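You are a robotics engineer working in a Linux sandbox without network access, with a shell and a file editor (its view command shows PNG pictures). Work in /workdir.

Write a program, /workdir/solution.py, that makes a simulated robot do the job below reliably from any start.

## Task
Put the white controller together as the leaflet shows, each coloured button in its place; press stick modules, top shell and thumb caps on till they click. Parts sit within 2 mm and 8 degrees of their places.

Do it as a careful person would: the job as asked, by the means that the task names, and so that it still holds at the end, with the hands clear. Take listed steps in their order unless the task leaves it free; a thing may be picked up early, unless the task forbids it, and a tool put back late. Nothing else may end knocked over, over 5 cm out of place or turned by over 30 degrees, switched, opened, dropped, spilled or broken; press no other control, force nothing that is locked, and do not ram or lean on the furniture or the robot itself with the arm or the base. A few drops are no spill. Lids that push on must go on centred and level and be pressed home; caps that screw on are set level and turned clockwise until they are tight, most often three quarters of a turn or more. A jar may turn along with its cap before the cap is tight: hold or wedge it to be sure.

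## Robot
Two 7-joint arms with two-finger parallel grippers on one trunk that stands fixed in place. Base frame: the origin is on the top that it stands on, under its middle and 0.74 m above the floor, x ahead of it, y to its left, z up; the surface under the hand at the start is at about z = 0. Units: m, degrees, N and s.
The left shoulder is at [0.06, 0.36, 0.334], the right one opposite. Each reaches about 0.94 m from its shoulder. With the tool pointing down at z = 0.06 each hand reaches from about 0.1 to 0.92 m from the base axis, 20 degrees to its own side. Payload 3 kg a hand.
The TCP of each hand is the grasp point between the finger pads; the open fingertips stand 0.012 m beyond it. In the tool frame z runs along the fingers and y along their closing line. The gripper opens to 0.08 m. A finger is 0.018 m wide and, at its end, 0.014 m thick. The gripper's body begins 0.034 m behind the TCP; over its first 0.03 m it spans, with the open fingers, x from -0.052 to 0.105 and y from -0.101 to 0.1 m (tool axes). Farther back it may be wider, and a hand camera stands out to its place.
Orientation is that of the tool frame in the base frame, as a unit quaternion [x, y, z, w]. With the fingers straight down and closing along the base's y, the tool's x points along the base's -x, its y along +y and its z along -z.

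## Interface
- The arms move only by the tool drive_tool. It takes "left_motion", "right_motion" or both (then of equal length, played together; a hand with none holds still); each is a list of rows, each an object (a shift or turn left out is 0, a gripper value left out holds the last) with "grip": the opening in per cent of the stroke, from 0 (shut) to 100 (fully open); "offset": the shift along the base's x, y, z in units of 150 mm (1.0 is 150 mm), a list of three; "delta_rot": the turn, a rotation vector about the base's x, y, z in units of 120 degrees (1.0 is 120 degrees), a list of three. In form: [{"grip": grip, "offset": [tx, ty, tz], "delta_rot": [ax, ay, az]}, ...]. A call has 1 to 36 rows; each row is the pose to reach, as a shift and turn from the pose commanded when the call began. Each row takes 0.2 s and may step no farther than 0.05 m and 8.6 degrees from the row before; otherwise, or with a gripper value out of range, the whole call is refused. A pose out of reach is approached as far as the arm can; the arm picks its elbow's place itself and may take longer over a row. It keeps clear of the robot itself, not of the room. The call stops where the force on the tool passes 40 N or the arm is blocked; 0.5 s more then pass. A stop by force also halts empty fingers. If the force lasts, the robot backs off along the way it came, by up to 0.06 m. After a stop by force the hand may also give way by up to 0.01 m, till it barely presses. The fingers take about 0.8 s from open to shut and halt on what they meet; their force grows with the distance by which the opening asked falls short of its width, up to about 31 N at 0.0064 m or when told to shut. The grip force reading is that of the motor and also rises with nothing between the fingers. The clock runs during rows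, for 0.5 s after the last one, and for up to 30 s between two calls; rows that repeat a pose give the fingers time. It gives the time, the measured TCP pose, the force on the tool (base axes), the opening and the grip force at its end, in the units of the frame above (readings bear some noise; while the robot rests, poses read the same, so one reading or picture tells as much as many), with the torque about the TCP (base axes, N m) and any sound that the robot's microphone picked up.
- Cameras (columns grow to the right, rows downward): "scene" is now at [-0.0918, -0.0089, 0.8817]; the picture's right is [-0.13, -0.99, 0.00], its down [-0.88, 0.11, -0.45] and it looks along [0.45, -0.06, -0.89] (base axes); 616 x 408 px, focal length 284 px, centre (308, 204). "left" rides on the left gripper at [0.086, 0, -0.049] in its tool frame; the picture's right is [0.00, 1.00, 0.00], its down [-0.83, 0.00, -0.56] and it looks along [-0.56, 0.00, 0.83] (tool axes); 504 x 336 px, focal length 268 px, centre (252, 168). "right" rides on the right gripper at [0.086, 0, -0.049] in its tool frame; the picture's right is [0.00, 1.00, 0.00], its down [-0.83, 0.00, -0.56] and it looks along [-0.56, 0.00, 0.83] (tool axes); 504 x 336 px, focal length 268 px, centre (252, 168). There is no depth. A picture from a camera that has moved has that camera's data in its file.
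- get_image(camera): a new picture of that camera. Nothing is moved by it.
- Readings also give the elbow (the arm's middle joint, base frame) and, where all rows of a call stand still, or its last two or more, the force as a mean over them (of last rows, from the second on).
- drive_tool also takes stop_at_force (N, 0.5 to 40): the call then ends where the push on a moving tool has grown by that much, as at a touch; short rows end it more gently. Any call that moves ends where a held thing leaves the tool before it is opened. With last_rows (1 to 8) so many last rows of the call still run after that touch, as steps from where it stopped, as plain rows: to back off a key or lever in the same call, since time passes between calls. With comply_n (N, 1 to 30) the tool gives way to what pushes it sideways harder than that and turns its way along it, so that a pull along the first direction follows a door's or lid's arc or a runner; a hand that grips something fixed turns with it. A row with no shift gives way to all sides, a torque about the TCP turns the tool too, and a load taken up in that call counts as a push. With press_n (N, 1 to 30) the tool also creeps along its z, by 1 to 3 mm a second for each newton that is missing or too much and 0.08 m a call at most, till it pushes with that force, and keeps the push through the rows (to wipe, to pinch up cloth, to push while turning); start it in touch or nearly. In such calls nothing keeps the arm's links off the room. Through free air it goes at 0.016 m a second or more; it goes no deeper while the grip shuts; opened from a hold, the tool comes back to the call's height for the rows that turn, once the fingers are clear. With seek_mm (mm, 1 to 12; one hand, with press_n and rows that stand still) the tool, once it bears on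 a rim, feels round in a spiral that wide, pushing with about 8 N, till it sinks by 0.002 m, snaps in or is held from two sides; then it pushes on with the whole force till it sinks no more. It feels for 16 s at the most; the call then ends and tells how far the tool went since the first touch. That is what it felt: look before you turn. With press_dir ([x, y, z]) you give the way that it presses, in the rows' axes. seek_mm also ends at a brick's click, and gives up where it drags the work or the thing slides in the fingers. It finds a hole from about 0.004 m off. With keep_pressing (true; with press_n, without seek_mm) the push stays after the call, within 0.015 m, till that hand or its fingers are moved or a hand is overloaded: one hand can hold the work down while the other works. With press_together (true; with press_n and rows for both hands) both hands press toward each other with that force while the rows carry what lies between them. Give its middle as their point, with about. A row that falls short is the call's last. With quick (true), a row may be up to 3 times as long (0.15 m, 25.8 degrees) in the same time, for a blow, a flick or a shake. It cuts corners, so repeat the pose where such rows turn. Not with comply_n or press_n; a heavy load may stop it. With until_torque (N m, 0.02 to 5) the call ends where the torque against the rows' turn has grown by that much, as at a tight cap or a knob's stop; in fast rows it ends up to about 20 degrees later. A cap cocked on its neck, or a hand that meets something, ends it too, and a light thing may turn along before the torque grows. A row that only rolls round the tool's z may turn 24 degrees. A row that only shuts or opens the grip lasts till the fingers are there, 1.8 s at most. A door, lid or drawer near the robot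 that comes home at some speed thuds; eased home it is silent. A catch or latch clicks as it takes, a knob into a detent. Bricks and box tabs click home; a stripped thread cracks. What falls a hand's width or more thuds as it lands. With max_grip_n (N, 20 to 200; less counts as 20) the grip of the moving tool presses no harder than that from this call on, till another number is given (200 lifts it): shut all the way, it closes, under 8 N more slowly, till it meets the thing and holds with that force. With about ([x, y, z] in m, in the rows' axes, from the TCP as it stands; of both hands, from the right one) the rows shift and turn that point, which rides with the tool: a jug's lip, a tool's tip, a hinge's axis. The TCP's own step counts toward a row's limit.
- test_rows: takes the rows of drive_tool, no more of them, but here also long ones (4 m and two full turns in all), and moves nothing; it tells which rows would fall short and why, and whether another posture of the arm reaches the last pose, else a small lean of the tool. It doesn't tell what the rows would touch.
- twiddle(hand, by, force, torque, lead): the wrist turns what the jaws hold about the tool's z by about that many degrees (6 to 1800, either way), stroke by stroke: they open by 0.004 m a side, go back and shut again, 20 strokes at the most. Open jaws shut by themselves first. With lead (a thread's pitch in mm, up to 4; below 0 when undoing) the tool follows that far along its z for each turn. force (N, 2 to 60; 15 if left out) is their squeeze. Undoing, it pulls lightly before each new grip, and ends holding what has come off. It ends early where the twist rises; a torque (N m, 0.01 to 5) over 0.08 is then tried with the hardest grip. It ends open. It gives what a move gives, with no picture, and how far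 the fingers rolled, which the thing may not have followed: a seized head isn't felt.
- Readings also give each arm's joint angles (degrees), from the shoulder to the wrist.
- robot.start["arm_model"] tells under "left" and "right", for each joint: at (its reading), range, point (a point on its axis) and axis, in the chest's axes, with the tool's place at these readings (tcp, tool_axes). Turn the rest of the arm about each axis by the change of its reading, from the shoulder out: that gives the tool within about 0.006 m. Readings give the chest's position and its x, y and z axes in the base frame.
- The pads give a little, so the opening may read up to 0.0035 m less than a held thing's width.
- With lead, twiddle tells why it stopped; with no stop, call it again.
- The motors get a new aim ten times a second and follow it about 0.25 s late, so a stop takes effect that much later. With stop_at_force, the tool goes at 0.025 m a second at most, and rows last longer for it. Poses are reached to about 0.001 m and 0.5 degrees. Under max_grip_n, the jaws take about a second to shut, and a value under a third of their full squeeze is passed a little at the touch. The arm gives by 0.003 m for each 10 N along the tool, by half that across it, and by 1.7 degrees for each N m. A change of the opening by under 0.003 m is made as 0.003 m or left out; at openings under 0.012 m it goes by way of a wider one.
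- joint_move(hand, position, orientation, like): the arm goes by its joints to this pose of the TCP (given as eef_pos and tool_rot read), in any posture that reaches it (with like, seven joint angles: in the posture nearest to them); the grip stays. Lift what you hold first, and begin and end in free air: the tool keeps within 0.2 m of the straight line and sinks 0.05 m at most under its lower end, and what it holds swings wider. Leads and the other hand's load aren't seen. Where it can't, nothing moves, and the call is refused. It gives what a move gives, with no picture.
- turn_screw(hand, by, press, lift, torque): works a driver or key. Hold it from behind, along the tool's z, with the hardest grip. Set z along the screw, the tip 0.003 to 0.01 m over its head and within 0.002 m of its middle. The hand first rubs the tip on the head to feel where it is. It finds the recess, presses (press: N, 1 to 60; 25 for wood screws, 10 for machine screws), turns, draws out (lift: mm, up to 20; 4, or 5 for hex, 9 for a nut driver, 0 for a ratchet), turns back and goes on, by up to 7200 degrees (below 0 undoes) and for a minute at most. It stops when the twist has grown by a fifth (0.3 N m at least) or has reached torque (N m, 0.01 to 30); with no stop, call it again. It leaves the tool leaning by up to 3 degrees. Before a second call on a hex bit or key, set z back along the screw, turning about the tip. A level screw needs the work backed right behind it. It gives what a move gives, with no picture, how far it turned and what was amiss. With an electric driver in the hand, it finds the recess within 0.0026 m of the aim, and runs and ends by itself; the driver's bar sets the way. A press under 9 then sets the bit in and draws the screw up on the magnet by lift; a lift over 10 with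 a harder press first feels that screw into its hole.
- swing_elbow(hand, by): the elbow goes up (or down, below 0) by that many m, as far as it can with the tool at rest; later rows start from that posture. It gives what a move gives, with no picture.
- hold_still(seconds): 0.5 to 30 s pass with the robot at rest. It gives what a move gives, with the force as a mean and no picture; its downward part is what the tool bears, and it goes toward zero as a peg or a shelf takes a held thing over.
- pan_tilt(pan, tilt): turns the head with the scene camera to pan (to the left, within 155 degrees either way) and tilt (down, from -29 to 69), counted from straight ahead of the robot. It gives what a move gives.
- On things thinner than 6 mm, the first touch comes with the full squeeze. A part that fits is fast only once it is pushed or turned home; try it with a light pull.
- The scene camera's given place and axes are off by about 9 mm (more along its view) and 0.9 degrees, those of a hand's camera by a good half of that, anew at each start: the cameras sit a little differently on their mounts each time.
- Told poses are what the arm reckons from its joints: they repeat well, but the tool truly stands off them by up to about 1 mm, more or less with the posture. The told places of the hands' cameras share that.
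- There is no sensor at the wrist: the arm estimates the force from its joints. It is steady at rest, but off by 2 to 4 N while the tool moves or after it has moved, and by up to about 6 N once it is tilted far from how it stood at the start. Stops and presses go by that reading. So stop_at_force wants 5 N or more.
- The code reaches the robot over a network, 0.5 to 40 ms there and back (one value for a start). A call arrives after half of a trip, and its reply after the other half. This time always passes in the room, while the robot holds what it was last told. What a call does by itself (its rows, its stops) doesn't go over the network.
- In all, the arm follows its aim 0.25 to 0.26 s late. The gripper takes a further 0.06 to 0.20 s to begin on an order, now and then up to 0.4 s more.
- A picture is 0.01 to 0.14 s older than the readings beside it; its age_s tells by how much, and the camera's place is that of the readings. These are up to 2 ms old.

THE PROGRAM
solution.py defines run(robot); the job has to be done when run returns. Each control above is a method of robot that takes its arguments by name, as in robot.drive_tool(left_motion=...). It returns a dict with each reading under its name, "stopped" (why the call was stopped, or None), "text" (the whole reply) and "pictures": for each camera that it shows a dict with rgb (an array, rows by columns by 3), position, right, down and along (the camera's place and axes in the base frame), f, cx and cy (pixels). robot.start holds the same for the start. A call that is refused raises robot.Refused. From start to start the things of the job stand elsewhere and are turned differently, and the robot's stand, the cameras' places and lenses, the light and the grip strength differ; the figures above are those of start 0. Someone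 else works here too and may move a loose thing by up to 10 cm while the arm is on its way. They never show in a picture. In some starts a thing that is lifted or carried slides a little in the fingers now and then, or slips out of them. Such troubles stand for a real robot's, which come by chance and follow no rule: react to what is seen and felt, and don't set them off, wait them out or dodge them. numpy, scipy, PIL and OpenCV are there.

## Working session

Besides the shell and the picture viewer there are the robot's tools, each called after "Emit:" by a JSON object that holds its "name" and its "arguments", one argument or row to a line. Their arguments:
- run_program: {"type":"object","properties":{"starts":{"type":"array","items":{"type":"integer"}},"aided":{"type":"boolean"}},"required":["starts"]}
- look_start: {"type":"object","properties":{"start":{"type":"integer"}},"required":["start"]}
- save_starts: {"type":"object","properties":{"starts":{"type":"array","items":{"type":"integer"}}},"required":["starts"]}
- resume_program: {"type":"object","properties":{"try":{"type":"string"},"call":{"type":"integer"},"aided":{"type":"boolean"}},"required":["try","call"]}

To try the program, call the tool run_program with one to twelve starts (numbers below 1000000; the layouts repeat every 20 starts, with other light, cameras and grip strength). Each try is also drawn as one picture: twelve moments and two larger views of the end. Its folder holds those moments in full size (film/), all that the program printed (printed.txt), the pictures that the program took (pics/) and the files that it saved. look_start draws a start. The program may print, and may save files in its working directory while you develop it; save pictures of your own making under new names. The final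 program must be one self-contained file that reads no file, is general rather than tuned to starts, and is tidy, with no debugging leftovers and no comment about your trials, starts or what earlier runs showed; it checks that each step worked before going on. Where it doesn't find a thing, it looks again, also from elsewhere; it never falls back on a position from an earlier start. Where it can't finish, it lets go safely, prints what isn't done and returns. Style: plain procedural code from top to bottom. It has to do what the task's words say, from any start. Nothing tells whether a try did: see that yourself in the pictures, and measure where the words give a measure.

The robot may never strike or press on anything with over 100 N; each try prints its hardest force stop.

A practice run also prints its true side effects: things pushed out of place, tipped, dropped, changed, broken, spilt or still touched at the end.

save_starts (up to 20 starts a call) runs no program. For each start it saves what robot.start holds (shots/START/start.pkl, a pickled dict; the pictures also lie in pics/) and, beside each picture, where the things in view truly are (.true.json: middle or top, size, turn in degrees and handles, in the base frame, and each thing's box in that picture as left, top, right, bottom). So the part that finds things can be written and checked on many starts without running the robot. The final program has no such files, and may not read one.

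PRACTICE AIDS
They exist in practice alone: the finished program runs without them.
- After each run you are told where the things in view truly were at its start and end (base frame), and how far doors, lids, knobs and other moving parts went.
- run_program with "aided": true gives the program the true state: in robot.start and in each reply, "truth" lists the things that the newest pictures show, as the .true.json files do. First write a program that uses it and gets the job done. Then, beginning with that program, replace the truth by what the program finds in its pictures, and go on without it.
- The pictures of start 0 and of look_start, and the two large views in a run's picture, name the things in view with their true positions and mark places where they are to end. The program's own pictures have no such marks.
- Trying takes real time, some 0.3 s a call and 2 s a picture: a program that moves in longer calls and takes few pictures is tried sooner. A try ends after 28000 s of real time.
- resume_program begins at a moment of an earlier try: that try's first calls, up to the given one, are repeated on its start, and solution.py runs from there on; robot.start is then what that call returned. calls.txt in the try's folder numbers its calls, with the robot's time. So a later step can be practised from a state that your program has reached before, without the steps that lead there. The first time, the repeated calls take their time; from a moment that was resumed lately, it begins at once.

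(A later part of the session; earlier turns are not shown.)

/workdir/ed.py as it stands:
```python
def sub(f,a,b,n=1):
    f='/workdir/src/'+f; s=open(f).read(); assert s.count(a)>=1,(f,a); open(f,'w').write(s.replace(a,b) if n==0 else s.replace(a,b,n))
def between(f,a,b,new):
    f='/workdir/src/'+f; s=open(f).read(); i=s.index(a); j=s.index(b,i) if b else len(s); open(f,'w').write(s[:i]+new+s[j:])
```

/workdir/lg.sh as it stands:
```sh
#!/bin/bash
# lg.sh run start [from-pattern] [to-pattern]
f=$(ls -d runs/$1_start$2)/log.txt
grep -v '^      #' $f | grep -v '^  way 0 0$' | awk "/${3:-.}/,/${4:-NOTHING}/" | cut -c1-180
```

Emit:
{"name": "run_program", "arguments": {
  "starts": [0,1,2,3,4,5,6,7,8,10,11,12]
}}

```text
start 0: the program ran to its end; ended at 433 s after 273 calls; force stops 0; side effects: none; picture: runs/019_start0/film.png
truly, at the start (base frame, m): rumble motor middle [0.468, 0.047, 0.019], turned 63.0 degrees; rumble motor middle [0.399, -0.095, 0.019], turned -167.0 degrees; controller battery middle [0.454, -0.05, 0.011], turned -166.0 degrees; controller board middle [0.272, 0.227, 0.011], turned 129.0 degrees; button pad middle [0.482, -0.224, 0.009], turned -94.0 degrees; direction pad middle [0.196, -0.236, 0.009], turned -86.0 degrees; stick module middle [0.3, -0.138, 0.015], turned -66.0 degrees; top shell middle [0.398, 0.21, 0.016], turned -90.0 degrees; controller leaflet middle [0.614, 0.052, 0.133], turned -87.0 degrees; seal tester power switch middle [0.855, -0.156, 0.198], turned to -12.0 degrees (shut -12.0, open 12.0); seal tester test button middle [0.9, -0.157, 0.198], slid to -0.0 (shut 0.0, open 0.003); work tray middle [0.345, 0.03, 0.008], turned -90.0 degrees; lower shell middle [0.316, 0.03, 0.017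], turned -90.0 degrees; phone middle [0.95, 0.0, 0.145], turned 87.0 degrees; seal tester middle [0.95, -0.296, 0.197], turned -180.0 degrees
truly, at the end (base frame, m): rumble motor middle [0.29, 0.089, 0.022], turned -90.0 degrees; rumble motor middle [0.29, -0.028, 0.022], turned -91.0 degrees; controller battery middle [0.335, 0.03, 0.014], turned 90.0 degrees; controller board middle [0.339, 0.11, 0.026], turned -82.0 degrees; button pad middle [0.482, -0.224, 0.008], turned -95.0 degrees; yellow button middle [0.397, 0.1, 0.016], turned -143.0 degrees; purple button middle [0.388, 0.034, 0.016], turned 165.0 degrees; orange button middle [0.456, -0.118, 0.016], turned -125.0 degrees; teal button middle [0.403, 0.069, 0.016], turned -32.0 degrees; direction pad middle [0.196, -0.236, 0.009], turned -86.0 degrees; stick module middle [0.323, -0.181, 0.015], turned -134.0 degrees; stick module middle [0.3, -0.138, 0.015], turned -64.0 degrees; top shell middle [0.398, 0.21, 0.016], turned -90.0 degrees; thumb cap middle [0.299, 0.132, 0.015], turned 86.0 degrees; thumb cap middle [0.257, -0.15, 0.014], turned -90.0 degrees
truly, parts that move: seal tester power switch turns from -12 (shut) to 12 (open) degrees: -12 at the start, -12 to -12 on the way, -12 at the end; seal tester test button slides from 0 (shut) to 3 (open) mm: -0 at the start, -0 to -0 on the way, -0 at the end
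Not finished: the board could not be put in - still to be put in: board, module, module, direction pad, button pad, teal button, yellow button, purple button, orange button, top shell, cap, cap

start 1: the program ran to its end; ended at 1820 s after 1504 calls; force stops 0; side effects: none; picture: runs/019_start1/film.png
truly, at the start (base frame, m): controller battery middle [0.469, -0.274, 0.011], turned 41.0 degrees; controller board middle [0.273, 0.11, 0.011], turned -90.0 degrees; button pad middle [0.277, -0.406, 0.003], turned -101.0 degrees; direction pad middle [0.348, -0.424, 0.009], turned -78.0 degrees; top shell middle [0.397, 0.11, 0.016], turned -90.0 degrees; controller leaflet middle [0.613, -0.098, 0.133], turned -90.0 degrees; work tray middle [0.345, -0.07, 0.008], turned -90.0 degrees; lower shell middle [0.316, -0.07, 0.017], turned -90.0 degrees; seal tester lid middle [0.95, -0.391, 0.282], turned to -0.0 degrees (shut 0.0, open 100.0); seal tester middle [0.95, -0.396, 0.197], turned -180.0 degrees
truly, at the end (base frame, m): controller board middle [0.339, -0.072, 0.022], turned -89.0 degrees; yellow button middle [0.356, -0.113, 0.033], turned 125.0 degrees; purple button middle [0.343, -0.126, 0.033], turned -123.0 degrees; orange button middle [0.331, -0.114, 0.033], turned -56.0 degrees; teal button middle [0.343, -0.101, 0.033], turned -10.0 degrees; direction pad middle [0.342, -0.03, 0.032], turned 1.0 degrees; stick module middle [0.326, -0.057, 0.034], turned -89.0 degrees; stick module middle [0.326, -0.087, 0.034], turned -89.0 degrees; top shell middle [0.316, -0.071, 0.029], turned -90.0 degrees; thumb cap middle [0.326, -0.057, 0.046], turned -89.0 degrees; thumb cap middle [0.326, -0.087, 0.046], turned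 -63.0 degrees; controller leaflet middle [0.613, -0.098, 0.133], turned -90.0 degrees
truly, parts that move: seal tester lid turns from 0 (shut) to 100 (open) degrees: -0 at the start, -0 to -0 on the way, -0 at the end

start 2: the program ran to its end; ended at 495 s after 331 calls; force stops 0; side effects: none; picture: runs/019_start2/film.png
truly, at the start (base frame, m): rumble motor middle [0.45, -0.109, 0.019], turned -173.0 degrees; rumble motor middle [0.44, -0.036, 0.019], turned -70.0 degrees; controller battery middle [0.373, -0.112, 0.011], turned -90.0 degrees; controller board middle [0.273, 0.21, 0.011], turned -90.0 degrees; button pad middle [0.487, -0.226, 0.007], turned 36.0 degrees; yellow button middle [0.453, 0.049, 0.016], turned -23.0 degrees; orange button middle [0.487, 0.105, 0.009], turned 52.0 degrees; teal button middle [0.483, -0.092, 0.009], turned 76.0 degrees; direction pad middle [0.417, -0.295, 0.009], turned 23.0 degrees; stick module middle [0.313, -0.1, 0.018], turned -90.0 degrees; stick module middle [0.313, -0.15, 0.018], turned -90.0 degrees; top shell middle [0.398, 0.21, 0.016], turned -90.0 degrees; thumb cap middle [0.257, -0.1, 0.014], turned -90.0 degrees; thumb cap middle [0.257, -0.15, 0.014], turned -90.0 degrees; controller leaflet middle [0.609, 0.046, 0.133], turned -90.0 degrees; phone middle [0.95, 0.0, 0.145], turned 87.0 degrees
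truly, at the end (base frame, m): rumble motor middle [0.291, -0.028, 0.022], turned -91.0 degrees; rumble motor middle [0.291, 0.088, 0.022], turned -90.0 degrees; controller board middle [0.339, 0.03, 0.022], turned -90.0 degrees; button pad middle [0.49, -0.218, 0.007], turned 40.0 degrees; yellow button middle [0.453, 0.049, 0.016], turned -23.0 degrees; purple button middle [0.392, -0.07, 0.016], turned -150.0 degrees; orange button middle [0.487, 0.105, 0.009], turned 52.0 degrees; teal button middle [0.483, -0.092, 0.009], turned 76.0 degrees; direction pad middle [0.343, 0.073, 0.032], turned 0.0 degrees; stick module middle [0.326, 0.045, 0.034], turned -90.0 degrees; stick module middle [0.326, 0.015, 0.034], turned -90.0 degrees; top shell middle [0.397, 0.21, 0.016], turned -90.0 degrees; thumb cap middle [0.257, -0.1, 0.014], turned -90.0 degrees; thumb cap middle [0.257, -0.15, 0.014], turned -90.0 degrees
Not finished: the button pad could not be put in - still to be put in: button pad, teal button, yellow button, purple button, orange button, top shell, cap, cap

start 3: the program ran to its end; ended at 818 s after 537 calls; force stops 0; side effects: none; picture: runs/019_start3/film.png
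truly, at the start (base frame, m): rumble motor middle [0.454, 0.008, 0.019], turned -156.0 degrees; rumble motor middle [0.401, 0.06, 0.019], turned 18.0 degrees; controller battery middle [0.39, -0.149, 0.011], turned 25.0 degrees; controller board middle [0.295, 0.221, 0.011], turned -78.0 degrees; button pad middle [0.281, -0.248, 0.008], turned -35.0 degrees; teal button middle [0.463, 0.084, 0.016], turned 140.0 degrees; direction pad middle [0.457, -0.272, 0.009], turned 82.0 degrees; top shell middle [0.397, 0.21, 0.016], turned -90.0 degrees; controller leaflet middle [0.599, 0.066, 0.133], turned -92.0 degrees; seal tester power switch middle [0.855, -0.155, 0.198], turned to -12.0 degrees (shut -12.0, open 12.0); work tray middle [0.345, 0.03, 0.008], turned -90.0 degrees; lower shell middle [0.316, 0.03, 0.017], turned -90.0 degrees; seal tester lid middle [0.95, -0.291, 0.282], turned to -0.0 degrees (shut 0.0, open 100.0)
truly, at the end (base frame, m): rumble motor middle [0.289, -0.029, 0.022], turned -92.0 degrees; rumble motor middle [0.29, 0.088, 0.022], turned -91.0 degrees; controller board middle [0.338, 0.029, 0.022], turned -90.0 degrees; button pad middle [0.281, -0.25, 0.008], turned -41.0 degrees; yellow button middle [0.413, 0.025, 0.016], turned 77.0 degrees; purple button middle [0.434, -0.042, 0.016], turned 35.0 degrees; orange button middle [0.385, 0.012, 0.016], turned -95.0 degrees; teal button middle [0.463, 0.084, 0.016], turned 140.0 degrees; direction pad middle [0.341, 0.071, 0.032], turned 89.0 degrees; stick module middle [0.325, 0.014, 0.034], turned 90.0 degrees; stick module middle [0.324, 0.044, 0.034], turned -90.0 degrees; top shell middle [0.397, 0.21, 0.016], turned -90.0 degrees; thumb cap middle [0.257, -0.1, 0.014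], turned -90.0 degrees; thumb cap middle [0.262, -0.135, 0.014], turned -117.0 degrees
truly, parts that move: seal tester power switch turns from -12 (shut) to 12 (open) degrees: -12 at the start, -12 to -12 on the way, -12 at the end; seal tester lid turns from 0 (shut) to 100 (open) degrees: -0 at the start, -0 to -0 on the way, -0 at the end
Not finished: the button pad could not be put in - still to be put in: button pad, teal button, yellow button, purple button, orange button, top shell, cap, cap

start 4: the program ran to its end; ended at 1002 s after 683 calls; force stops 0; side effects: pressed on board desk with the arm or base; picture: runs/019_start4/film.png
truly, at the start (base frame, m): rumble motor middle [0.499, -0.018, 0.01], turned -98.0 degrees; rumble motor middle [0.439, -0.007, 0.019], turned -163.0 degrees; controller battery middle [0.393, -0.096, 0.011], turned -36.0 degrees; controller board middle [0.259, 0.149, 0.011], turned -3.0 degrees; button pad middle [0.362, -0.225, 0.01], turned 28.0 degrees; direction pad middle [0.485, -0.192, 0.013], turned 178.0 degrees; top shell middle [0.398, 0.21, 0.016], turned -90.0 degrees; controller leaflet middle [0.608, 0.016, 0.133], turned -90.0 degrees; seal tester power switch middle [0.855, -0.156, 0.198], turned to -12.0 degrees (shut -12.0, open 12.0); seal tester lid middle [0.95, -0.291, 0.282], turned to -0.0 degrees (shut 0.0, open 100.0); seal tester middle [0.95, -0.296, 0.197], turned -180.0 degrees; work tray middle [0.345, 0.03, 0.008], turned -90.0 degrees; lower shell middle [0.316, 0.03, 0.017], turned -90.0 degrees
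truly, at the end (base frame, m): yellow button middle [0.353, -0.011, 0.033], turned -61.0 degrees; purple button middle [0.341, -0.024, 0.033], turned 14.0 degrees; orange button middle [0.328, -0.011, 0.033], turned -174.0 degrees; teal button middle [0.341, 0.001, 0.033], turned -147.0 degrees; direction pad middle [0.342, 0.073, 0.032], turned -91.0 degrees; stick module middle [0.325, 0.046, 0.034], turned -1.0 degrees; stick module middle [0.324, 0.016, 0.034], turned -91.0 degrees; top shell middle [0.315, 0.031, 0.029], turned -90.0 degrees; thumb cap middle [0.325, 0.046, 0.046], turned 77.0 degrees; thumb cap middle [0.324, 0.016, 0.046], turned 101.0 degrees
truly, parts that move: seal tester power switch turns from -12 (shut) to 12 (open) degrees: -12 at the start, -12 to -12 on the way, -12 at the end; seal tester lid turns from 0 (shut) to 100 (open) degrees: -0 at the start, -0 to -0 on the way, -0 at the end

start 5: the program ran to its end; ended at 762 s after 479 calls; force stops 0; side effects: none; picture: runs/019_start5/film.png
truly, at the start (base frame, m): rumble motor middle [0.488, -0.027, 0.012], turned -112.0 degrees; rumble motor middle [0.473, 0.055, 0.019], turned -139.0 degrees; controller battery middle [0.373, -0.112, 0.011], turned -90.0 degrees; controller board middle [0.273, 0.21, 0.011], turned -90.0 degrees; button pad middle [0.279, -0.212, 0.01], turned 123.0 degrees; purple button middle [0.437, 0.007, 0.016], turned -88.0 degrees; orange button middle [0.457, -0.123, 0.016], turned -78.0 degrees; direction pad middle [0.3, -0.321, 0.009], turned -3.0 degrees; top shell middle [0.398, 0.21, 0.016], turned -90.0 degrees; controller leaflet middle [0.618, 0.034, 0.133], turned -89.0 degrees; work tray middle [0.345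, 0.03, 0.008], turned -90.0 degrees; lower shell middle [0.316, 0.03, 0.017], turned -90.0 degrees; seal tester lid middle [0.95, -0.291, 0.282], turned to -0.0 degrees (shut 0.0, open 100.0)
truly, at the end (base frame, m): rumble motor middle [0.29, -0.028, 0.022], turned -92.0 degrees; rumble motor middle [0.291, 0.088, 0.022], turned -91.0 degrees; controller board middle [0.339, 0.031, 0.022], turned -91.0 degrees; button pad middle [0.279, -0.212, 0.01], turned 123.0 degrees; yellow button middle [0.412, -0.027, 0.016], turned 79.0 degrees; purple button middle [0.437, 0.007, 0.016], turned -88.0 degrees; orange button middle [0.457, -0.123, 0.016], turned -78.0 degrees; teal button middle [0.415, -0.094, 0.016], turned -49.0 degrees; direction pad middle [0.343, 0.073, 0.032], turned -1.0 degrees; stick module middle [0.326, 0.046, 0.034], turned -91.0 degrees; stick module middle [0.325, 0.016, 0.034], turned 0.0 degrees; top shell middle [0.397, 0.21, 0.016], turned -90.0 degrees; thumb cap middle [0.349, -0.111, 0.014], turned -117.0 degrees; thumb cap middle [0.257, -0.15, 0.014], turned -90.0 degrees
truly, parts that move: seal tester lid turns from 0 (shut) to 100 (open) degrees: -0 at the start, -0 to -0 on the way, -0 at the end
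Not finished: the button pad could not be put in - still to be put in: button pad, teal button, yellow button, purple button, orange button, top shell, cap, cap

start 6: the program ran to its end; ended at 828 s after 512 calls; force stops 0; side effects: none; picture: runs/019_start6/film.png
truly, at the start (base frame, m): rumble motor middle [0.504, -0.017, 0.01], turned -94.0 degrees; controller battery middle [0.373, -0.112, 0.011], turned -90.0 degrees; controller board middle [0.273, 0.21, 0.011], turned -90.0 degrees; button pad middle [0.222, -0.289, 0.003], turned -150.0 degrees; yellow button middle [0.489, 0.229, 0.009], turned -21.0 degrees; direction pad middle [0.163, -0.251, 0.009], turned 176.0 degrees; top shell middle [0.398, 0.21, 0.016], turned -90.0 degrees; controller leaflet middle [0.616, -0.014, 0.133], turned -91.0 degrees; work tray middle [0.345, 0.03, 0.008], turned -90.0 degrees; lower shell middle [0.316, 0.03, 0.017], turned -90.0 degrees; seal tester lid middle [0.95, -0.291, 0.282], turned to -0.0 degrees (shut 0.0, open 100.0); phone middle [0.95, 0.0, 0.145], turned 87.0 degrees; seal tester middle [0.95, -0.296, 0.197], turned -180.0 degrees
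truly, at the end (base frame, m): rumble motor middle [0.289, 0.087, 0.022], turned -90.0 degrees; rumble motor middle [0.291, -0.031, 0.022], turned -89.0 degrees; controller board middle [0.338, 0.029, 0.022], turned -88.0 degrees; button pad middle [0.222, -0.289, 0.003], turned -150.0 degrees; yellow button middle [0.489, 0.229, 0.009], turned -21.0 degrees; purple button middle [0.467, -0.07, 0.016], turned -123.0 degrees; orange button middle [0.379, -0.158, 0.016], turned 93.0 degrees; teal button middle [0.464, -0.126, 0.016], turned -141.0 degrees; direction pad middle [0.31, -0.212, 0.016], turned 180.0 degrees; stick module middle [0.324, 0.043, 0.034], turned 1.0 degrees; stick module middle [0.325, 0.013, 0.034], turned 92.0 degrees; top shell middle [0.397, 0.21, 0.016], turned -90.0 degrees; thumb cap middle [0.257, -0.1, 0.014], turned -90.0 degrees; thumb cap middle [0.257, -0.15, 0.014], turned -90.0 degrees
truly, parts that move: seal tester lid turns from 0 (shut) to 100 (open) degrees: -0 at the start, -0 to -0 on the way, -0 at the end
Not finished: the direction pad could not be put in - still to be put in: direction pad, button pad, teal button, yellow button, purple button, orange button, top shell, cap, cap

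start 7: the program ran to its end; ended at 607 s after 345 calls; force stops 0; side effects: none; picture: runs/019_start7/film.png
truly, at the start (base frame, m): rumble motor middle [0.486, -0.135, 0.012], turned 176.0 degrees; controller battery middle [0.373, -0.112, 0.011], turned -90.0 degrees; controller board middle [0.267, 0.191, 0.011], turned 52.0 degrees; button pad middle [0.399, -0.208, 0.01], turned -157.0 degrees; orange button middle [0.486, -0.049, 0.009], turned 24.0 degrees; direction pad middle [0.308, -0.251, 0.013], turned 114.0 degrees; top shell middle [0.398, 0.21, 0.016], turned -90.0 degrees; controller leaflet middle [0.615, -0.006, 0.133], turned -88.0 degrees; work tray middle [0.345, 0.03, 0.008], turned -90.0 degrees; lower shell middle [0.316, 0.03, 0.017], turned -90.0 degrees; seal tester lid middle [0.95, -0.291, 0.282], turned to -0.0 degrees (shut 0.0, open 100.0); seal tester middle [0.95, -0.296, 0.197], turned -180.0 degrees
truly, at the end (base frame, m): rumble motor middle [0.289, 0.087, 0.022], turned -84.0 degrees; rumble motor middle [0.291, -0.03, 0.022], turned -92.0 degrees; controller board middle [0.338, 0.03, 0.022], turned -89.0 degrees; button pad middle [0.399, -0.208, 0.01], turned -157.0 degrees; yellow button middle [0.399, 0.059, 0.016], turned -146.0 degrees; purple button middle [0.392, -0.005, 0.016], turned 102.0 degrees; orange button middle [0.486, -0.049, 0.009], turned 24.0 degrees; teal button middle [0.395, -0.05, 0.016], turned -56.0 degrees; direction pad middle [0.307, -0.253, 0.013], turned 111.0 degrees; stick module middle [0.325, 0.044, 0.034], turned -88.0 degrees; stick module middle [0.326, 0.014, 0.034], turned -89.0 degrees; top shell middle [0.397, 0.21, 0.016], turned -90.0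 degrees; thumb cap middle [0.271, -0.106, 0.014], turned -177.0 degrees; thumb cap middle [0.257, -0.15, 0.014], turned -90.0 degrees
truly, parts that move: seal tester lid turns from 0 (shut) to 100 (open) degrees: -0 at the start, -0 to -0 on the way, -0 at the end
Not finished: the direction pad could not be put in - still to be put in: direction pad, button pad, teal button, yellow button, purple button, orange button, top shell, cap, cap

start 8: the program ran to its end; ended at 685 s after 502 calls; force stops 0; side effects: none; picture: runs/019_start8/film.png
truly, at the start (base frame, m): rumble motor middle [0.417, -0.154, 0.019], turned 96.0 degrees; rumble motor middle [0.395, 0.05, 0.019], turned 126.0 degrees; controller battery middle [0.474, -0.162, 0.011], turned 50.0 degrees; controller board middle [0.273, 0.21, 0.011], turned -90.0 degrees; button pad middle [0.247, -0.239, 0.01], turned -133.0 degrees; direction pad middle [0.499, -0.258, 0.009], turned -27.0 degrees; stick module middle [0.305, -0.087, 0.015], turned -176.0 degrees; stick module middle [0.313, -0.15, 0.018], turned -90.0 degrees; top shell middle [0.407, 0.238, 0.016], turned 85.0 degrees; thumb cap middle [0.257, -0.15, 0.014], turned -90.0 degrees; controller leaflet middle [0.621, 0.056, 0.133], turned -89.0 degrees; work tray middle [0.345, 0.03, 0.008], turned -90.0 degrees; lower shell middle [0.316, 0.03, 0.017], turned -90.0 degrees; seal tester lid middle [0.95, -0.291, 0.282], turned to -0.0 degrees (shut 0.0, open 100.0); seal tester middle [0.95, -0.296, 0.197], turned -180.0 degrees
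truly, at the end (base frame, m): yellow button middle [0.355, -0.013, 0.033], turned -56.0 degrees; purple button middle [0.342, -0.025, 0.033], turned 107.0 degrees; orange button middle [0.33, -0.013, 0.033], turned -103.0 degrees; teal button middle [0.342, 0.0, 0.033], turned 66.0 degrees; direction pad middle [0.342, 0.071, 0.032], turned -90.0 degrees; stick module middle [0.325, 0.014, 0.034], turned 0.0 degrees; stick module middle [0.325, 0.044, 0.034], turned -90.0 degrees; top shell middle [0.316, 0.03, 0.029], turned -91.0 degrees; thumb cap middle [0.325, 0.044, 0.046], turned -93.0 degrees; thumb cap middle [0.325, 0.014, 0.046], turned -77.0 degrees
truly, parts that move: seal tester lid turns from 0 (shut) to 100 (open) degrees: -0 at the start, -0 to -0 on the way, -0 at the end

start 10: the program ran to its end; ended at 571 s after 337 calls; force stops 0; side effects: none; picture: runs/019_start10/film.png
truly, at the start (base frame, m): rumble motor middle [0.47, -0.041, 0.019], turned 1.0 degrees; rumble motor middle [0.498, 0.015, 0.01], turned 88.0 degrees; controller battery middle [0.409, -0.15, 0.011], turned -118.0 degrees; controller board middle [0.262, 0.212, 0.011], turned 78.0 degrees; button pad middle [0.449, -0.279, 0.003], turned -110.0 degrees; teal button middle [0.472, -0.128, 0.016], turned -125.0 degrees; direction pad middle [0.375, -0.324, 0.009], turned 89.0 degrees; stick module middle [0.313, -0.1, 0.018], turned -90.0 degrees; stick module middle [0.314, -0.138, 0.015], turned -113.0 degrees; top shell middle [0.397, 0.21, 0.016], turned -90.0 degrees; thumb cap middle [0.257, -0.1, 0.014], turned -90.0 degrees; thumb cap middle [0.258, -0.159, 0.014], turned 56.0 degrees; controller leaflet middle [0.621, 0.038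, 0.133], turned -91.0 degrees; seal tester power switch middle [0.855, -0.155, 0.198], turned to -12.0 degrees (shut -12.0, open 12.0); work tray middle [0.345, 0.03, 0.008], turned -90.0 degrees; lower shell middle [0.316, 0.03, 0.017], turned -90.0 degrees
truly, at the end (base frame, m): rumble motor middle [0.29, 0.089, 0.022], turned -88.0 degrees; rumble motor middle [0.29, -0.028, 0.022], turned -91.0 degrees; controller battery middle [0.335, 0.03, 0.014], turned -90.0 degrees; controller board middle [0.349, 0.07, 0.026], turned -166.0 degrees; button pad middle [0.449, -0.279, 0.003], turned -110.0 degrees; yellow button middle [0.46, 0.078, 0.016], turned -139.0 degrees; purple button middle [0.468, 0.208, 0.016], turned -36.0 degrees; orange button middle [0.406, 0.056, 0.016], turned -36.0 degrees; teal button middle [0.472, -0.128, 0.016], turned -125.0 degrees; direction pad middle [0.375, -0.324, 0.009], turned 89.0 degrees; stick module middle [0.313, -0.1, 0.018], turned -90.0 degrees; stick module middle [0.314, -0.138, 0.015], turned -111.0 degrees; top shell middle [0.397, 0.21, 0.016], turned -90.0 degrees; thumb cap middle [0.257, -0.1, 0.014], turned -90.0 degrees; thumb cap middle [0.258, -0.159, 0.014], turned 56.0 degrees
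truly, parts that move: seal tester power switch turns from -12 (shut) to 12 (open) degrees: -12 at the start, -12 to -12 on the way, -12 at the end
Not finished: the board could not be put in - still to be put in: board, module, module, direction pad, button pad, teal button, yellow button, purple button, orange button, top shell, cap, cap

start 11: the program ran to its end; ended at 810 s after 440 calls; force stops 0; side effects: none; picture: runs/019_start11/film.png
truly, at the start (base frame, m): rumble motor middle [0.436, -0.177, 0.012], turned -115.0 degrees; rumble motor middle [0.436, -0.098, 0.012], turned -29.0 degrees; controller battery middle [0.395, -0.043, 0.011], turned 16.0 degrees; controller board middle [0.225, 0.2, 0.011], turned 59.0 degrees; button pad middle [0.158, -0.276, 0.003], turned -96.0 degrees; direction pad middle [0.384, -0.312, 0.009], turned 110.0 degrees; top shell middle [0.381, 0.205, 0.016], turned -84.0 degrees; controller leaflet middle [0.569, 0.035, 0.133], turned -89.0 degrees; work tray middle [0.295, 0.03, 0.008], turned -90.0 degrees; seal tester lid middle [0.9, -0.291, 0.282], turned to -0.0 degrees (shut 0.0, open 100.0); seal tester middle [0.9, -0.296, 0.197], turned -180.0 degrees; phone middle [0.9, 0.0, 0.145], turned 87.0 degrees; lower shell middle [0.266, 0.03, 0.017], turned -90.0 degrees
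truly, at the end (base frame, m): rumble motor middle [0.239, -0.027, 0.022], turned -90.0 degrees; rumble motor middle [0.24, 0.089, 0.022], turned -90.0 degrees; controller board middle [0.288, 0.031, 0.022], turned -90.0 degrees; button pad middle [0.158, -0.276, 0.003], turned -96.0 degrees; yellow button middle [0.34, -0.075, 0.016], turned 72.0 degrees; purple button middle [0.346, -0.026, 0.016], turned 83.0 degrees; orange button middle [0.341, 0.046, 0.016], turned -89.0 degrees; teal button middle [0.311, -0.141, 0.016], turned 119.0 degrees; direction pad middle [0.292, 0.073, 0.032], turned 90.0 degrees; stick module middle [0.275, 0.046, 0.034], turned -1.0 degrees; stick module middle [0.275, 0.016, 0.034], turned 0.0 degrees; top shell middle [0.38, 0.205, 0.016], turned -84.0 degrees; seal tester lid middle [0.9, -0.291, 0.282], turned to -0.0 degrees (shut 0.0, open 100.0)
truly, parts that move: seal tester lid turns from 0 (shut) to 100 (open) degrees: -0 at the start, -0 to -0 on the way, -0 at the end
Not finished: the button pad could not be put in - still to be put in: button pad, teal button, yellow button, purple button, orange button, top shell, cap, cap

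start 12: the program ran to its end; ended at 756 s after 550 calls; force stops 0; side effects: none; picture: runs/019_start12/film.png
truly, at the start (base frame, m): rumble motor middle [0.47, -0.113, 0.019], turned 141.0 degrees; controller battery middle [0.373, -0.162, 0.011], turned -90.0 degrees; controller board middle [0.273, 0.16, 0.011], turned -90.0 degrees; button pad middle [0.28, -0.364, 0.003], turned -76.0 degrees; orange button middle [0.489, -0.026, 0.009], turned 91.0 degrees; direction pad middle [0.399, -0.324, 0.009], turned 150.0 degrees; top shell middle [0.38, 0.173, 0.016], turned 82.0 degrees; controller leaflet middle [0.61, -0.02, 0.133], turned -90.0 degrees; work tray middle [0.345, -0.02, 0.008], turned -90.0 degrees; lower shell middle [0.316, -0.02, 0.017], turned -90.0 degrees; phone middle [0.95, -0.05, 0.145], turned 87.0 degrees; seal tester lid middle [0.95, -0.341, 0.282], turned to -0.0 degrees (shut 0.0, open 100.0)
truly, at the end (base frame, m): controller board middle [0.338, -0.02, 0.022], turned -90.0 degrees; yellow button middle [0.355, -0.062, 0.033], turned 169.0 degrees; purple button middle [0.342, -0.074, 0.033], turned 169.0 degrees; orange button middle [0.33, -0.062, 0.033], turned 93.0 degrees; teal button middle [0.342, -0.049, 0.033], turned -12.0 degrees; direction pad middle [0.342, 0.022, 0.032], turned -180.0 degrees; stick module middle [0.325, -0.005, 0.034], turned 1.0 degrees; stick module middle [0.325, -0.035, 0.034], turned 0.0 degrees; top shell middle [0.316, -0.02, 0.029], turned -90.0 degrees; thumb cap middle [0.325, -0.005, 0.046], turned -89.0 degrees; thumb cap middle [0.325, -0.035, 0.046], turned -46.0 degrees
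truly, parts that move: seal tester lid turns from 0 (shut) to 100 (open) degrees: -0 at the start, -0 to -0 on the way, -0 at the end
```

```bash
cd /workdir; for s in 0 10; do echo == $s; ./lg.sh 019 $s 'STEP board' | grep -v 'found [^b]\|found b[^o]' | head -30; done
```

```text
== 0
STEP board t=229
  plan right move [272.76 224.85  20.13   0.     0.     0.   129.22] 56.3
  seen board [271.82 226.5    9.98] moved [0.49 0.24 0.  ] tilt 0.0 yaw 129 score 0.57
  plan right move [273.25 225.09  20.13   0.     0.     0.   129.1 ] 56.3
  taken 0.49 [-1.28 -0.43 -0.2 ] gap 45.1
  put down [278.49 231.24  20.4    0.     0.48   0.   240.  ] tilt 0.3727072180883186
  held 0.54 [-0.29 -0.1  -0.08] [ 0.29 -0.45 -0.13]
  plan right direct [286.58 245.75  19.83   0.     0.     0.    60.1 ] 56.3
  seen board [277.25 228.6    9.98] moved [0.44 0.29 0.  ] tilt 0.0 yaw -120 score 0.46
  plan right direct [287.12 246.    19.83   0.     0.     0.    59.81] 56.3
  taken 0.53 [-0.68  0.05 -0.33] gap 45.1
  LOST
  found board [347.96 105.99   9.98] tilt 0 score 0.33
  plan left move [ 347.75  106.04   20.13    0.      0.      0.   -103.62] 51.3
  seen board [341.89 104.18   9.98] moved [-6.07 -1.81  0.  ] tilt 0.0 yaw -101 score 0.24
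  found board [340.05  95.11   9.98] tilt 0 score 0.36
  NO PLAN
  found board [349.98 100.19   9.98] tilt 0 score 0.38
  plan left move [ 351.26  108.09   20.13    0.      0.      0.   -100.81] 51.3
  seen board [340.1   93.9    9.98] moved [-9.88 -6.29  0.  ] tilt 0.0 yaw -100 score 0.21
  found board [338.84 106.17   9.98] tilt 0 score 0.40
  NO PLAN
  found board [341.96 106.05   9.98] tilt 0 score 0.32
  NO PLAN
  found board [334.86 111.71   9.98] tilt 0 score 0.38
  NO PLAN
STUCK the board could not be put in
== 10
STEP board t=328
  plan right direct [267.24 237.27  19.81   0.     0.     0.   257.54] 56.3
  seen board [262.12 211.86   9.96] moved [ 0.7  -0.08  0.  ] tilt 0.0 yaw 78 score 0.64
  plan right direct [267.87 237.22  19.81   0.     0.     0.   257.72] 56.3
  taken 0.51 [-1.23  0.05 -0.11] gap 45.0
  LOST
  found board [261.52 217.33   9.96] tilt 0 score 0.66
  plan right direct [267.16 242.72  19.81   0.     0.     0.   257.96] 56.3
  seen board [262.34 216.89   9.96] moved [ 0.82 -0.44  0.  ] tilt 0.0 yaw 78 score 0.64
  plan right direct [267.84 242.31  19.81   0.     0.     0.   258.27] 56.3
  taken 0.46 [-0.96 -0.29 -0.13] gap 45.0
  LOST
  found board [264.28 182.05   9.96] tilt 0 score 0.51
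  plan right direct [278.85 195.76  19.81   0.     0.     0.   223.86] 56.3
  seen board [264.36 181.65   9.96] moved [ 0.08 -0.41  0.  ] tilt 0.0 yaw 43 score 0.62
  plan right direct [279.21 195.05  19.81   0.     0.     0.   222.72] 56.3
  taken 0.41 [0.9  0.19 0.01] gap 45.0
  LOST
  found board [356.53  73.18   9.96] tilt 0 score 0.34
  plan left direct [ 382.01   78.34   19.81    0.      0.      0.   -169.03] 56.3
  seen board [344.74  73.18   9.96] moved [-11.79  -0.     0.  ] tilt 0.0 yaw -169 score 0.24
  found board [354.94  75.36   9.96] tilt 0 score 0.30
  plan right direct [374.32  80.32  19.81   0.     0.     0.    13.72] 56.3
  seen board [356.91  75.15   9.96] moved [ 1.97 -0.21  0.  ] tilt 0.0 yaw -166 score 0.18
STUCK the board could not be put in
```

```bash
cd /workdir; for s in 2 3 5 11; do echo == $s; ./lg.sh 019 $s 'STEP button pad' | grep -v 'found [^b]\|found b[^u]' | head -24 | cut -c1-120; done;  for s in 6 7; do echo == $s; ./lg.sh 019 $s 'STEP direction pad' | grep -v 'found [^d]' | head -28 | cut -c1-120; done
```

```text
== 2
STEP button pad t=339
  plan right move [ 494.91 -237.04   15.57    0.     26.      0.    -53.41] 49.4
  seen button pad [ 487.05 -226.26    7.6 ] moved [-0.71  1.15  0.6 ] tilt 15.2 yaw 37 score 0.62
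  plan right move [ 494.46 -235.69   16.14   -0.     26.      0.    -51.84] 49.4
  GRASP FAILED [0.4  0.33 0.01] 31.8
  way 1 0
  found button pad [ 489.93 -219.6     7.81] tilt 15 score 0.59
  NO PLAN
  found button pad [ 490.42 -219.24    7.78] tilt 16 score 0.57
  plan right move [ 496.71 -214.29   21.01    0.      0.      0.     38.21] 49.4
  seen button pad [ 489.5  -218.69    7.72] moved [-0.93  0.55 -0.06] tilt 13.1 yaw 38 score 0.38
  NO PLAN
  found button pad [ 489.3  -219.89    7.6 ] tilt 14 score 0.56
  NO PLAN
  found button pad [ 489.47 -219.39    7.96] tilt 14 score 0.62
  NO PLAN
  found button pad [ 490.28 -219.69    7.32] tilt 13 score 0.61
  NO PLAN
  found button pad [ 489.85 -219.1     7.63] tilt 14 score 0.60
  NO PLAN
STUCK the button pad could not be put in
== 3
STEP button pad t=651
  NO PLAN
  found button pad [ 279.9  -250.54    4.37] tilt 14 score 0.46
  NO PLAN
  found button pad [ 280.59 -247.93    5.65] tilt 19 score 0.57
  NO PLAN
  found button pad [ 281.8  -249.85    6.5 ] tilt 14 score 0.52
  plan left move [ 277.25 -245.94   19.78    0.      0.      0.    -40.7 ] 49.4
  seen button pad [ 280.68 -249.6     7.87] moved [-1.12  0.25  1.37] tilt 16.0 yaw 48 score 0.13
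  found button pad [ 281.25 -248.37    6.75] tilt 17 score 0.60
  plan left move [ 283.85 -245.33   19.29    0.      0.      0.   -130.46] 49.4
  seen button pad [ 280.83 -249.62    7.7 ] moved [-0.42 -1.25  0.95] tilt 16.5 yaw 48 score 0.13
  found button pad [ 279.97 -250.09    6.04] tilt 16 score 0.48
  NO PLAN
  found button pad [ 279.8  -247.97    5.86] tilt 15 score 0.59
  plan left move [ 283.77 -243.47   19.11    0.      0.      0.   -131.46] 49.4
  seen button pad [ 280.34 -250.18    7.09] moved [ 0.54 -2.21  1.23] tilt 16.1 yaw 48 score 0.12
STUCK the button pad could not be put in
== 5
STEP button pad t=558
  plan left direct [ 278.64 -211.94   22.39    0.      0.      0.    -57.49] 49.4
  seen button pad [ 279.14 -211.79   10.54] moved [ 0.51  0.15 -0.  ] tilt 0.0 yaw 33 score 0.26
  found button pad [ 278.64 -212.     10.54] tilt 0 score 0.66
  plan left direct [ 278.63 -212.     22.39    0.      0.      0.    -57.49] 49.4
  seen button pad [ 279.29 -211.88   10.54] moved [0.66 0.11 0.  ] tilt 0.0 yaw 33 score 0.16
  found button pad [ 278.7  -211.84   10.54] tilt 0 score 0.62
  plan left direct [ 278.69 -211.84   22.39    0.      0.      0.    -57.07] 49.4
  seen button pad [ 278.98 -211.48   10.54] moved [0.28 0.37 0.  ] tilt 0.0 yaw 33 score 0.16
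  found button pad [ 278.93 -212.1    10.54] tilt 0 score 0.65
  plan left direct [ 278.93 -212.1    22.39    0.      0.      0.    -57.36] 49.4
  seen button pad [ 279.01 -211.66   10.54] moved [0.08 0.44 0.  ] tilt 0.0 yaw 33 score 0.19
  found button pad [ 278.62 -211.96   10.54] tilt 0 score 0.66
  plan left direct [ 278.62 -211.96   22.39    0.      0.      0.    -57.32] 49.4
  seen button pad [ 279.22 -212.02   10.54] moved [ 0.61 -0.06  0.  ] tilt 0.0 yaw 32 score 0.19
  found button pad [ 278.78 -212.     10.54] tilt 0 score 0.67
  plan left direct [ 278.78 -212.     22.39    0.      0.      0.    -57.33] 49.4
  seen button pad [ 279.14 -211.97   10.54] moved [0.36 0.03 0.  ] tilt 0.0 yaw 33 score 0.18
  found button pad [ 278.81 -211.81   10.54] tilt 0 score 0.64
  plan left direct [ 278.81 -211.81   22.39    0.      0.      0.    -57.34] 49.4
  seen button pad [ 279.06 -211.78   10.54] moved [0.25 0.03 0.  ] tilt 0.0 yaw 33 score 0.21
STUCK the button pad could not be put in
== 11
STEP button pad t=502
  plan left move [ 157.78 -273.19   14.79    0.    -22.      0.    -95.61] 49.4
  plan left move [ 157.59 -275.18   15.24   -0.    -32.      0.   -185.61] 44.4
  plan left move [ 159.58 -275.38   15.28   -0.     39.      0.     -5.61] 44.4
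  way 0 115.52324819074349
  plan left move [ 157.78 -273.19   14.79    0.    -22.      0.    -95.61] 49.4
  plan right move [ 161.57 -275.58   14.84    0.     51.      0.     -5.61] 44.4
  plan left move [ 157.59 -275.18   15.24   -0.    -32.      0.   -185.61] 44.4
  plan left move [ 159.58 -275.38   15.28   -0.     39.      0.     -5.61] 44.4
  way 0 102.28120657987792
  plan left move [ 157.78 -273.19   14.79    0.    -22.      0.    -95.61] 49.4
  plan right move [ 161.57 -275.58   14.84    0.     51.      0.     -5.61] 44.4
  plan left move [ 157.59 -275.18   15.24   -0.    -32.      0.   -185.61] 44.4
  plan left move [ 159.58 -275.38   15.28   -0.     39.      0.     -5.61] 44.4
  way 0 100.79276797319567
  plan left move [ 157.78 -273.19   14.79    0.    -22.      0.    -95.61] 49.4
  plan right move [ 161.57 -275.58   14.84    0.     51.      0.     -5.61] 44.4
  plan left move [ 157.59 -275.18   15.24   -0.    -32.      0.   -185.61] 44.4
  plan left move [ 159.58 -275.38   15.28   -0.     39.      0.     -5.61] 44.4
  way 0 100.71569563021839
  plan left move [ 157.78 -273.19   14.79    0.    -22.      0.    -95.61] 49.4
  plan right move [ 161.57 -275.58   14.84    0.     51.      0.     -5.61] 44.4
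  plan left move [ 157.59 -275.18   15.24   -0.    -32.      0.   -185.61] 44.4
  plan left move [ 159.58 -275.38   15.28   -0.     39.      0.     -5.61] 44.4
== 6
STEP direction pad t=575
  plan left move [ 162.94 -253.46   14.44    0.    -11.      0.    -95.4 ] 34
  plan left move [ 165.12 -251.66   15.44   -0.    -22.      0.   -185.4 ] 34
  plan left move [ 163.13 -251.47   15.68   -0.     26.      0.     -5.4 ] 34
  way 3 57.453024066329526
  plan left move [ 163.31 -249.48   15.68   -0.     26.      0.   -275.4 ] 34
  way 3 158.59074879634764
  plan left move [ 162.94 -253.46   15.89    0.    -32.      0.    -95.4 ] 34
  way 0 103.9299053216243
  plan left move [ 165.12 -251.66   23.09    0.     51.      0.     -5.4 ] 34
  way 1 6.7069136507797396
  seen direction pad [ 162.45 -251.      9.  ] moved [-0.68  0.47  0.  ] tilt 0.0 yaw 86 score 0.34
  plan left move [ 162.45 -251.     23.09    0.     51.      0.     -3.97] 34
  taken 0.71 [-0.2   0.17 -0.23] gap 23.2
  put down [ 308.26 -212.74   31.11    0.     51.      0.      0.  ] tilt 0.23966930305211703
  held 0.75 [-0.01 -0.03 -0.02] [ 0.03 -0.26  0.  ]
  plan left direct [ 309.22 -212.47   25.8     0.      0.      0.      0.27] 34
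  seen direction pad [ 308.73 -213.45   17.05] moved [-0.49 -0.98  0.  ] tilt 0.0 yaw 90 score 0.25
  found direction pad [ 310.02 -213.53   17.05] tilt 0 score 0.63
  plan left direct [ 310.02 -213.53   25.8     0.      0.      0.    -90.35] 34
  seen direction pad [ 308.4  -212.53   17.05] moved [-1.62  1.    0.  ] tilt 0.0 yaw -1 score 0.28
  found direction pad [ 309.69 -212.6    17.05] tilt 0 score 0.58
  plan left direct [ 309.69 -212.6    25.8     0.      0.      0.    -90.59] 34
  seen direction pad [ 307.63 -212.8    17.05] moved [-2.07 -0.21  0.  ] tilt 0.0 yaw -0 score 0.21
  found direction pad [ 310.29 -213.6    17.05] tilt 0 score 0.64
  plan left direct [ 310.29 -213.6    25.8     0.      0.      0.    -91.03] 34
  seen direction pad [ 308.31 -212.74   17.05] moved [-1.98  0.86  0.  ] tilt 0.0 yaw 0 score 0.28
  found direction pad [ 310.09 -213.43   17.05] tilt 0 score 0.62
== 7
STEP direction pad t=339
  found direction pad [ 306.76 -256.04    8.16] tilt 0 score 0.43
  plan left direct [ 306.76 -256.04   20.91    0.      0.      0.    -70.76] 34
  seen direction pad [ 300.67 -253.12    9.09] moved [-6.1   2.92  0.93] tilt 93.5 yaw 14 score 0.12
  found direction pad [ 305.54 -251.9    10.73] tilt 11 score 0.40
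  plan left move [ 307.54 -255.65   21.74    0.    -11.      0.   -241.94] 34
  seen direction pad [ 306.28 -252.63   12.68] moved [ 0.74 -0.73  1.95] tilt 25.2 yaw 20 score 0.26
  found direction pad [ 306.82 -252.46   12.51] tilt 24 score 0.39
  plan left move [ 306.91 -252.96   19.42    0.     26.      0.    -73.21] 34
  seen direction pad [ 306.65 -252.74   12.33] moved [-0.17 -0.28 -0.18] tilt 24.4 yaw 21 score 0.28
  found direction pad [ 306.76 -251.96   11.93] tilt 24 score 0.47
  plan left move [ 306.96 -252.44   21.34    0.     13.      0.    -69.76] 34
  seen direction pad [ 306.35 -252.43   12.72] moved [-0.42 -0.47  0.79] tilt 25.2 yaw 21 score 0.20
  found direction pad [ 306.79 -256.05    8.16] tilt 0 score 0.46
  plan left direct [ 306.79 -256.05   20.91    0.      0.      0.    -71.21] 34
  seen direction pad [ 300.82 -252.97    9.51] moved [-5.97  3.08  1.35] tilt 92.5 yaw 13 score 0.11
  found direction pad [ 306.12 -251.95   12.69] tilt 25 score 0.43
  plan left move [ 306.74 -254.4    19.31   -0.     26.      0.    -74.31] 34
  seen direction pad [ 306.68 -252.45   12.97] moved [ 0.56 -0.5   0.28] tilt 24.5 yaw 21 score 0.28
STUCK the direction pad could not be put in
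```

```bash
cd /workdir; awk '/STEP board/,/STUCK/' runs/019_start10/log.txt | grep -B4 -A4 'taken' | cut -c1-150 | head -24; for s in 0 1 2 3 4 5 6 7 8 11 12; do awk '/STEP board/,/STEP module/' runs/019_start$s/log.txt | grep -B1 -A9 taken | grep -v '^      #.*stop_at\|way\|carrier' | cut -c1-100 | grep -v '^      #' | tr '\n' ' ' | cut -c1-250; echo; done; for s in 0 1 2 3 4 5 6 7 8 10 11 12; do echo -n "$s: "; awk '/^STEP/{s=$2 $3} /LOST|SLID|GRASP FAILED/{printf "%s:%s ", s, $1}' runs/019_start$s/log.txt; echo; done
```

```text
      #209 r drive  [267.3 237.3  33.1] err [-0.6  0.1  0.1] F [-0.3, 1.9, 0.8] gap 56.8 [  68   41    3  107   -3   33 -185] {'hardest press of base,
      #210 r drive {'stop_at_force': 8} [267.8 237.5  25.1] err [-0.1  0.3  0.3] F [-0.8, 1.2, 0.3] gap 56.8 [  68   42    3  106   -4   32 -185] {'ha
      #211 r drive {'stop_at_force': 8} [267.7 237.1  19.9] err [-0.2 -0.1  0.1] F [-0.6, 0.9, 0.8] gap 56.8 [  68   42    3  106   -4   32 -185] {'ha
      #212 r drive  [267.7 237.1  19.9] err [-0.2 -0.1  0.1] F [-0.7, 0.8, 0.7] gap 45.0 [  68   42    3  106   -4   32 -185] {'hardest press of base,
  taken 0.51 [-1.23  0.05 -0.11] gap 45.0
      #214 r drive  [267.7 237.4  29.4] err [-0.2  0.2 -0.4] F [0.0, 1.3, 0.2] gap 45.0 [  68   41    3  106   -4   32 -185] {'hardest press of base, 
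  way 0 0
      #215 r drive  [271.3 227.7  57.2] err [-54.4 150.9 -17.3] F [0.1, 1.7, 1.7] gap 38.6 [  67   37    3  110   -3   34 -178] {'stopped': 'stopped i
  LOST
--
      #239 r drive  [267.7 242.1  33. ] err [-0.1 -0.2 -0. ] F [0.3, 1.6, 0.9] gap 56.6 [  67   41    4  106   -5   33 -184] {'hardest press of base, 
      #240 r drive {'stop_at_force': 8} [267.8 242.2  24.7] err [-0.  -0.1 -0.1] F [0.2, 2.0, 1.7] gap 56.6 [  67   42    4  105   -5   33 -184] {'har
      #241 r drive {'stop_at_force': 8} [267.8 242.2  20. ] err [-0.  -0.1  0.2] F [0.4, 2.1, 1.5] gap 56.6 [  67   43    4  105   -5   32 -184] {'har
      #242 r drive  [267.9 242.2  19.9] err [ 0.1 -0.1  0.1] F [0.4, 2.1, 1.8] gap 45.0 [  67   43    4  105   -5   32 -184] {'hardest press of base, 
  taken 0.46 [-0.96 -0.29 -0.13] gap 45.0
      #244 r drive  [268.  242.3  29.5] err [ 0.2 -0.  -0.3] F [0.3, 2.5, 0.2] gap 45.0 [  67   42    4  105   -5   33 -184] {'hardest press of base, 
  way 0 0
      #245 r drive  [287.1 184.6  62.5] err [-38.1 106.8 -12. ] F [0.5, 1.8, 0.9] gap 38.2 [  73   32   -5  118    6   30 -147] {'stopped': 'stopped i
  LOST
--
      #268 r drive {'stop_at_force': 8} [278.8 194.6  24.3] err [-0.4 -0.5 -0.5] F [0.0, 1.5, 0.5] gap 56.0 [  65   38    3  115   -4   28 -152] {'har
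      #269 r drive {'stop_at_force': 8} [278.9 194.7  24.6] err [-0.7 -0.8 -0.7] F [-0.1, 1.4, 0.6] gap 56.0 [  65   38    3  115   -4   28 -152] {'ha
      #270 r drive {'stop_at_force': 8} [279.9 195.8  20.6] err [0.3 0.3 0.3] F [0.0, 1.8, 0.1] gap 56.0 [  65   38    3  114   -4   27 -152] {'hardes
      #271 r drive  [279.8 195.7  19.5] err [ 0.2  0.2 -0.8] F [-0.1, 1.5, 0.5] gap 45.0 [  65   38    3  114   -4   27 -152] {'hardest press of base,
  taken 0.49 [-1.28 -0.43 -0.2 ] gap 45.1   put down [278.49 231.24  20.4    0.     0.48   0.   240.  ] tilt 0.3727072180883186   held 0.54 [-0.29 -0.1  -0.08] [ 0.29 -0.45 -0.13] --   taken 0.53 [-0.68  0.05 -0.33] gap 45.1   LOST 

  taken 0.55 [-0.05 -0.01 -0.2 ] gap 44.9   held 0.55 [ 0.03 -0.01 -0.1 ] [ 0.2  -0.02  0.01] 

  taken 0.58 [ 0.    0.06 -0.13] gap 45.1   held 0.58 [ 0.13  0.03 -0.11] [-0.01  0.02  0.06] 

  taken 0.44 [-1.09  0.22 -0.05] gap 45.2   held 0.44 [ 0.08  0.02 -0.05] [-0.07 -0.11  0.12] 

  taken 0.55 [-0.12 -0.07 -0.1 ] gap 45.1   held 0.52 [ 0.04 -0.04 -0.03] [-0.28 -0.11  0.03] 

  taken 0.54 [-0.57  0.01 -0.13] gap 45.1   held 0.55 [-0.1   0.02 -0.06] [-0.19  0.   -0.02] 

  taken 0.51 [ 0.12  0.12 -0.15] gap 45.2   held 0.55 [-0.03  0.04 -0.02] [ 0.01 -0.06  0.04] 

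  taken 0.46 [-0.73 -0.03 -0.11] gap 45.0   held 0.44 [-0.13 -0.15 -0.27] [-0.08  0.24 -0.39] 

  taken 0.44 [-0.35  0.01 -0.34] gap 45.1   held 0.55 [ 0.23  0.02 -0.32] [0.18 0.16 0.01] 

  taken 0.56 [0.62 0.33 0.03] gap 45.3   held 0.56 [ 0.13 -0.01 -0.11] [0.08 0.15 0.06] 

  taken 0.50 [ 0.07  0.24 -0.2 ] gap 45.2   held 0.54 [-0.08  0.01 -0.02] [ 0.05 -0.03  0.04] 

0: boardt=229:LOST 
1: directionpad:GRASP directionpad:GRASP capt=898:SLID capt=1122:SLID capt=1122:SLID capt=1122:SLID 
2: buttonpad:GRASP 
3: 
4: modulet=411:GRASP tealbutton:SLID tealbutton:SLID 
5: modulet=256:GRASP 
6: 
7: 
8: 
10: motort=223:GRASP boardt=328:LOST boardt=328:LOST boardt=328:LOST 
11: 
12: 
```

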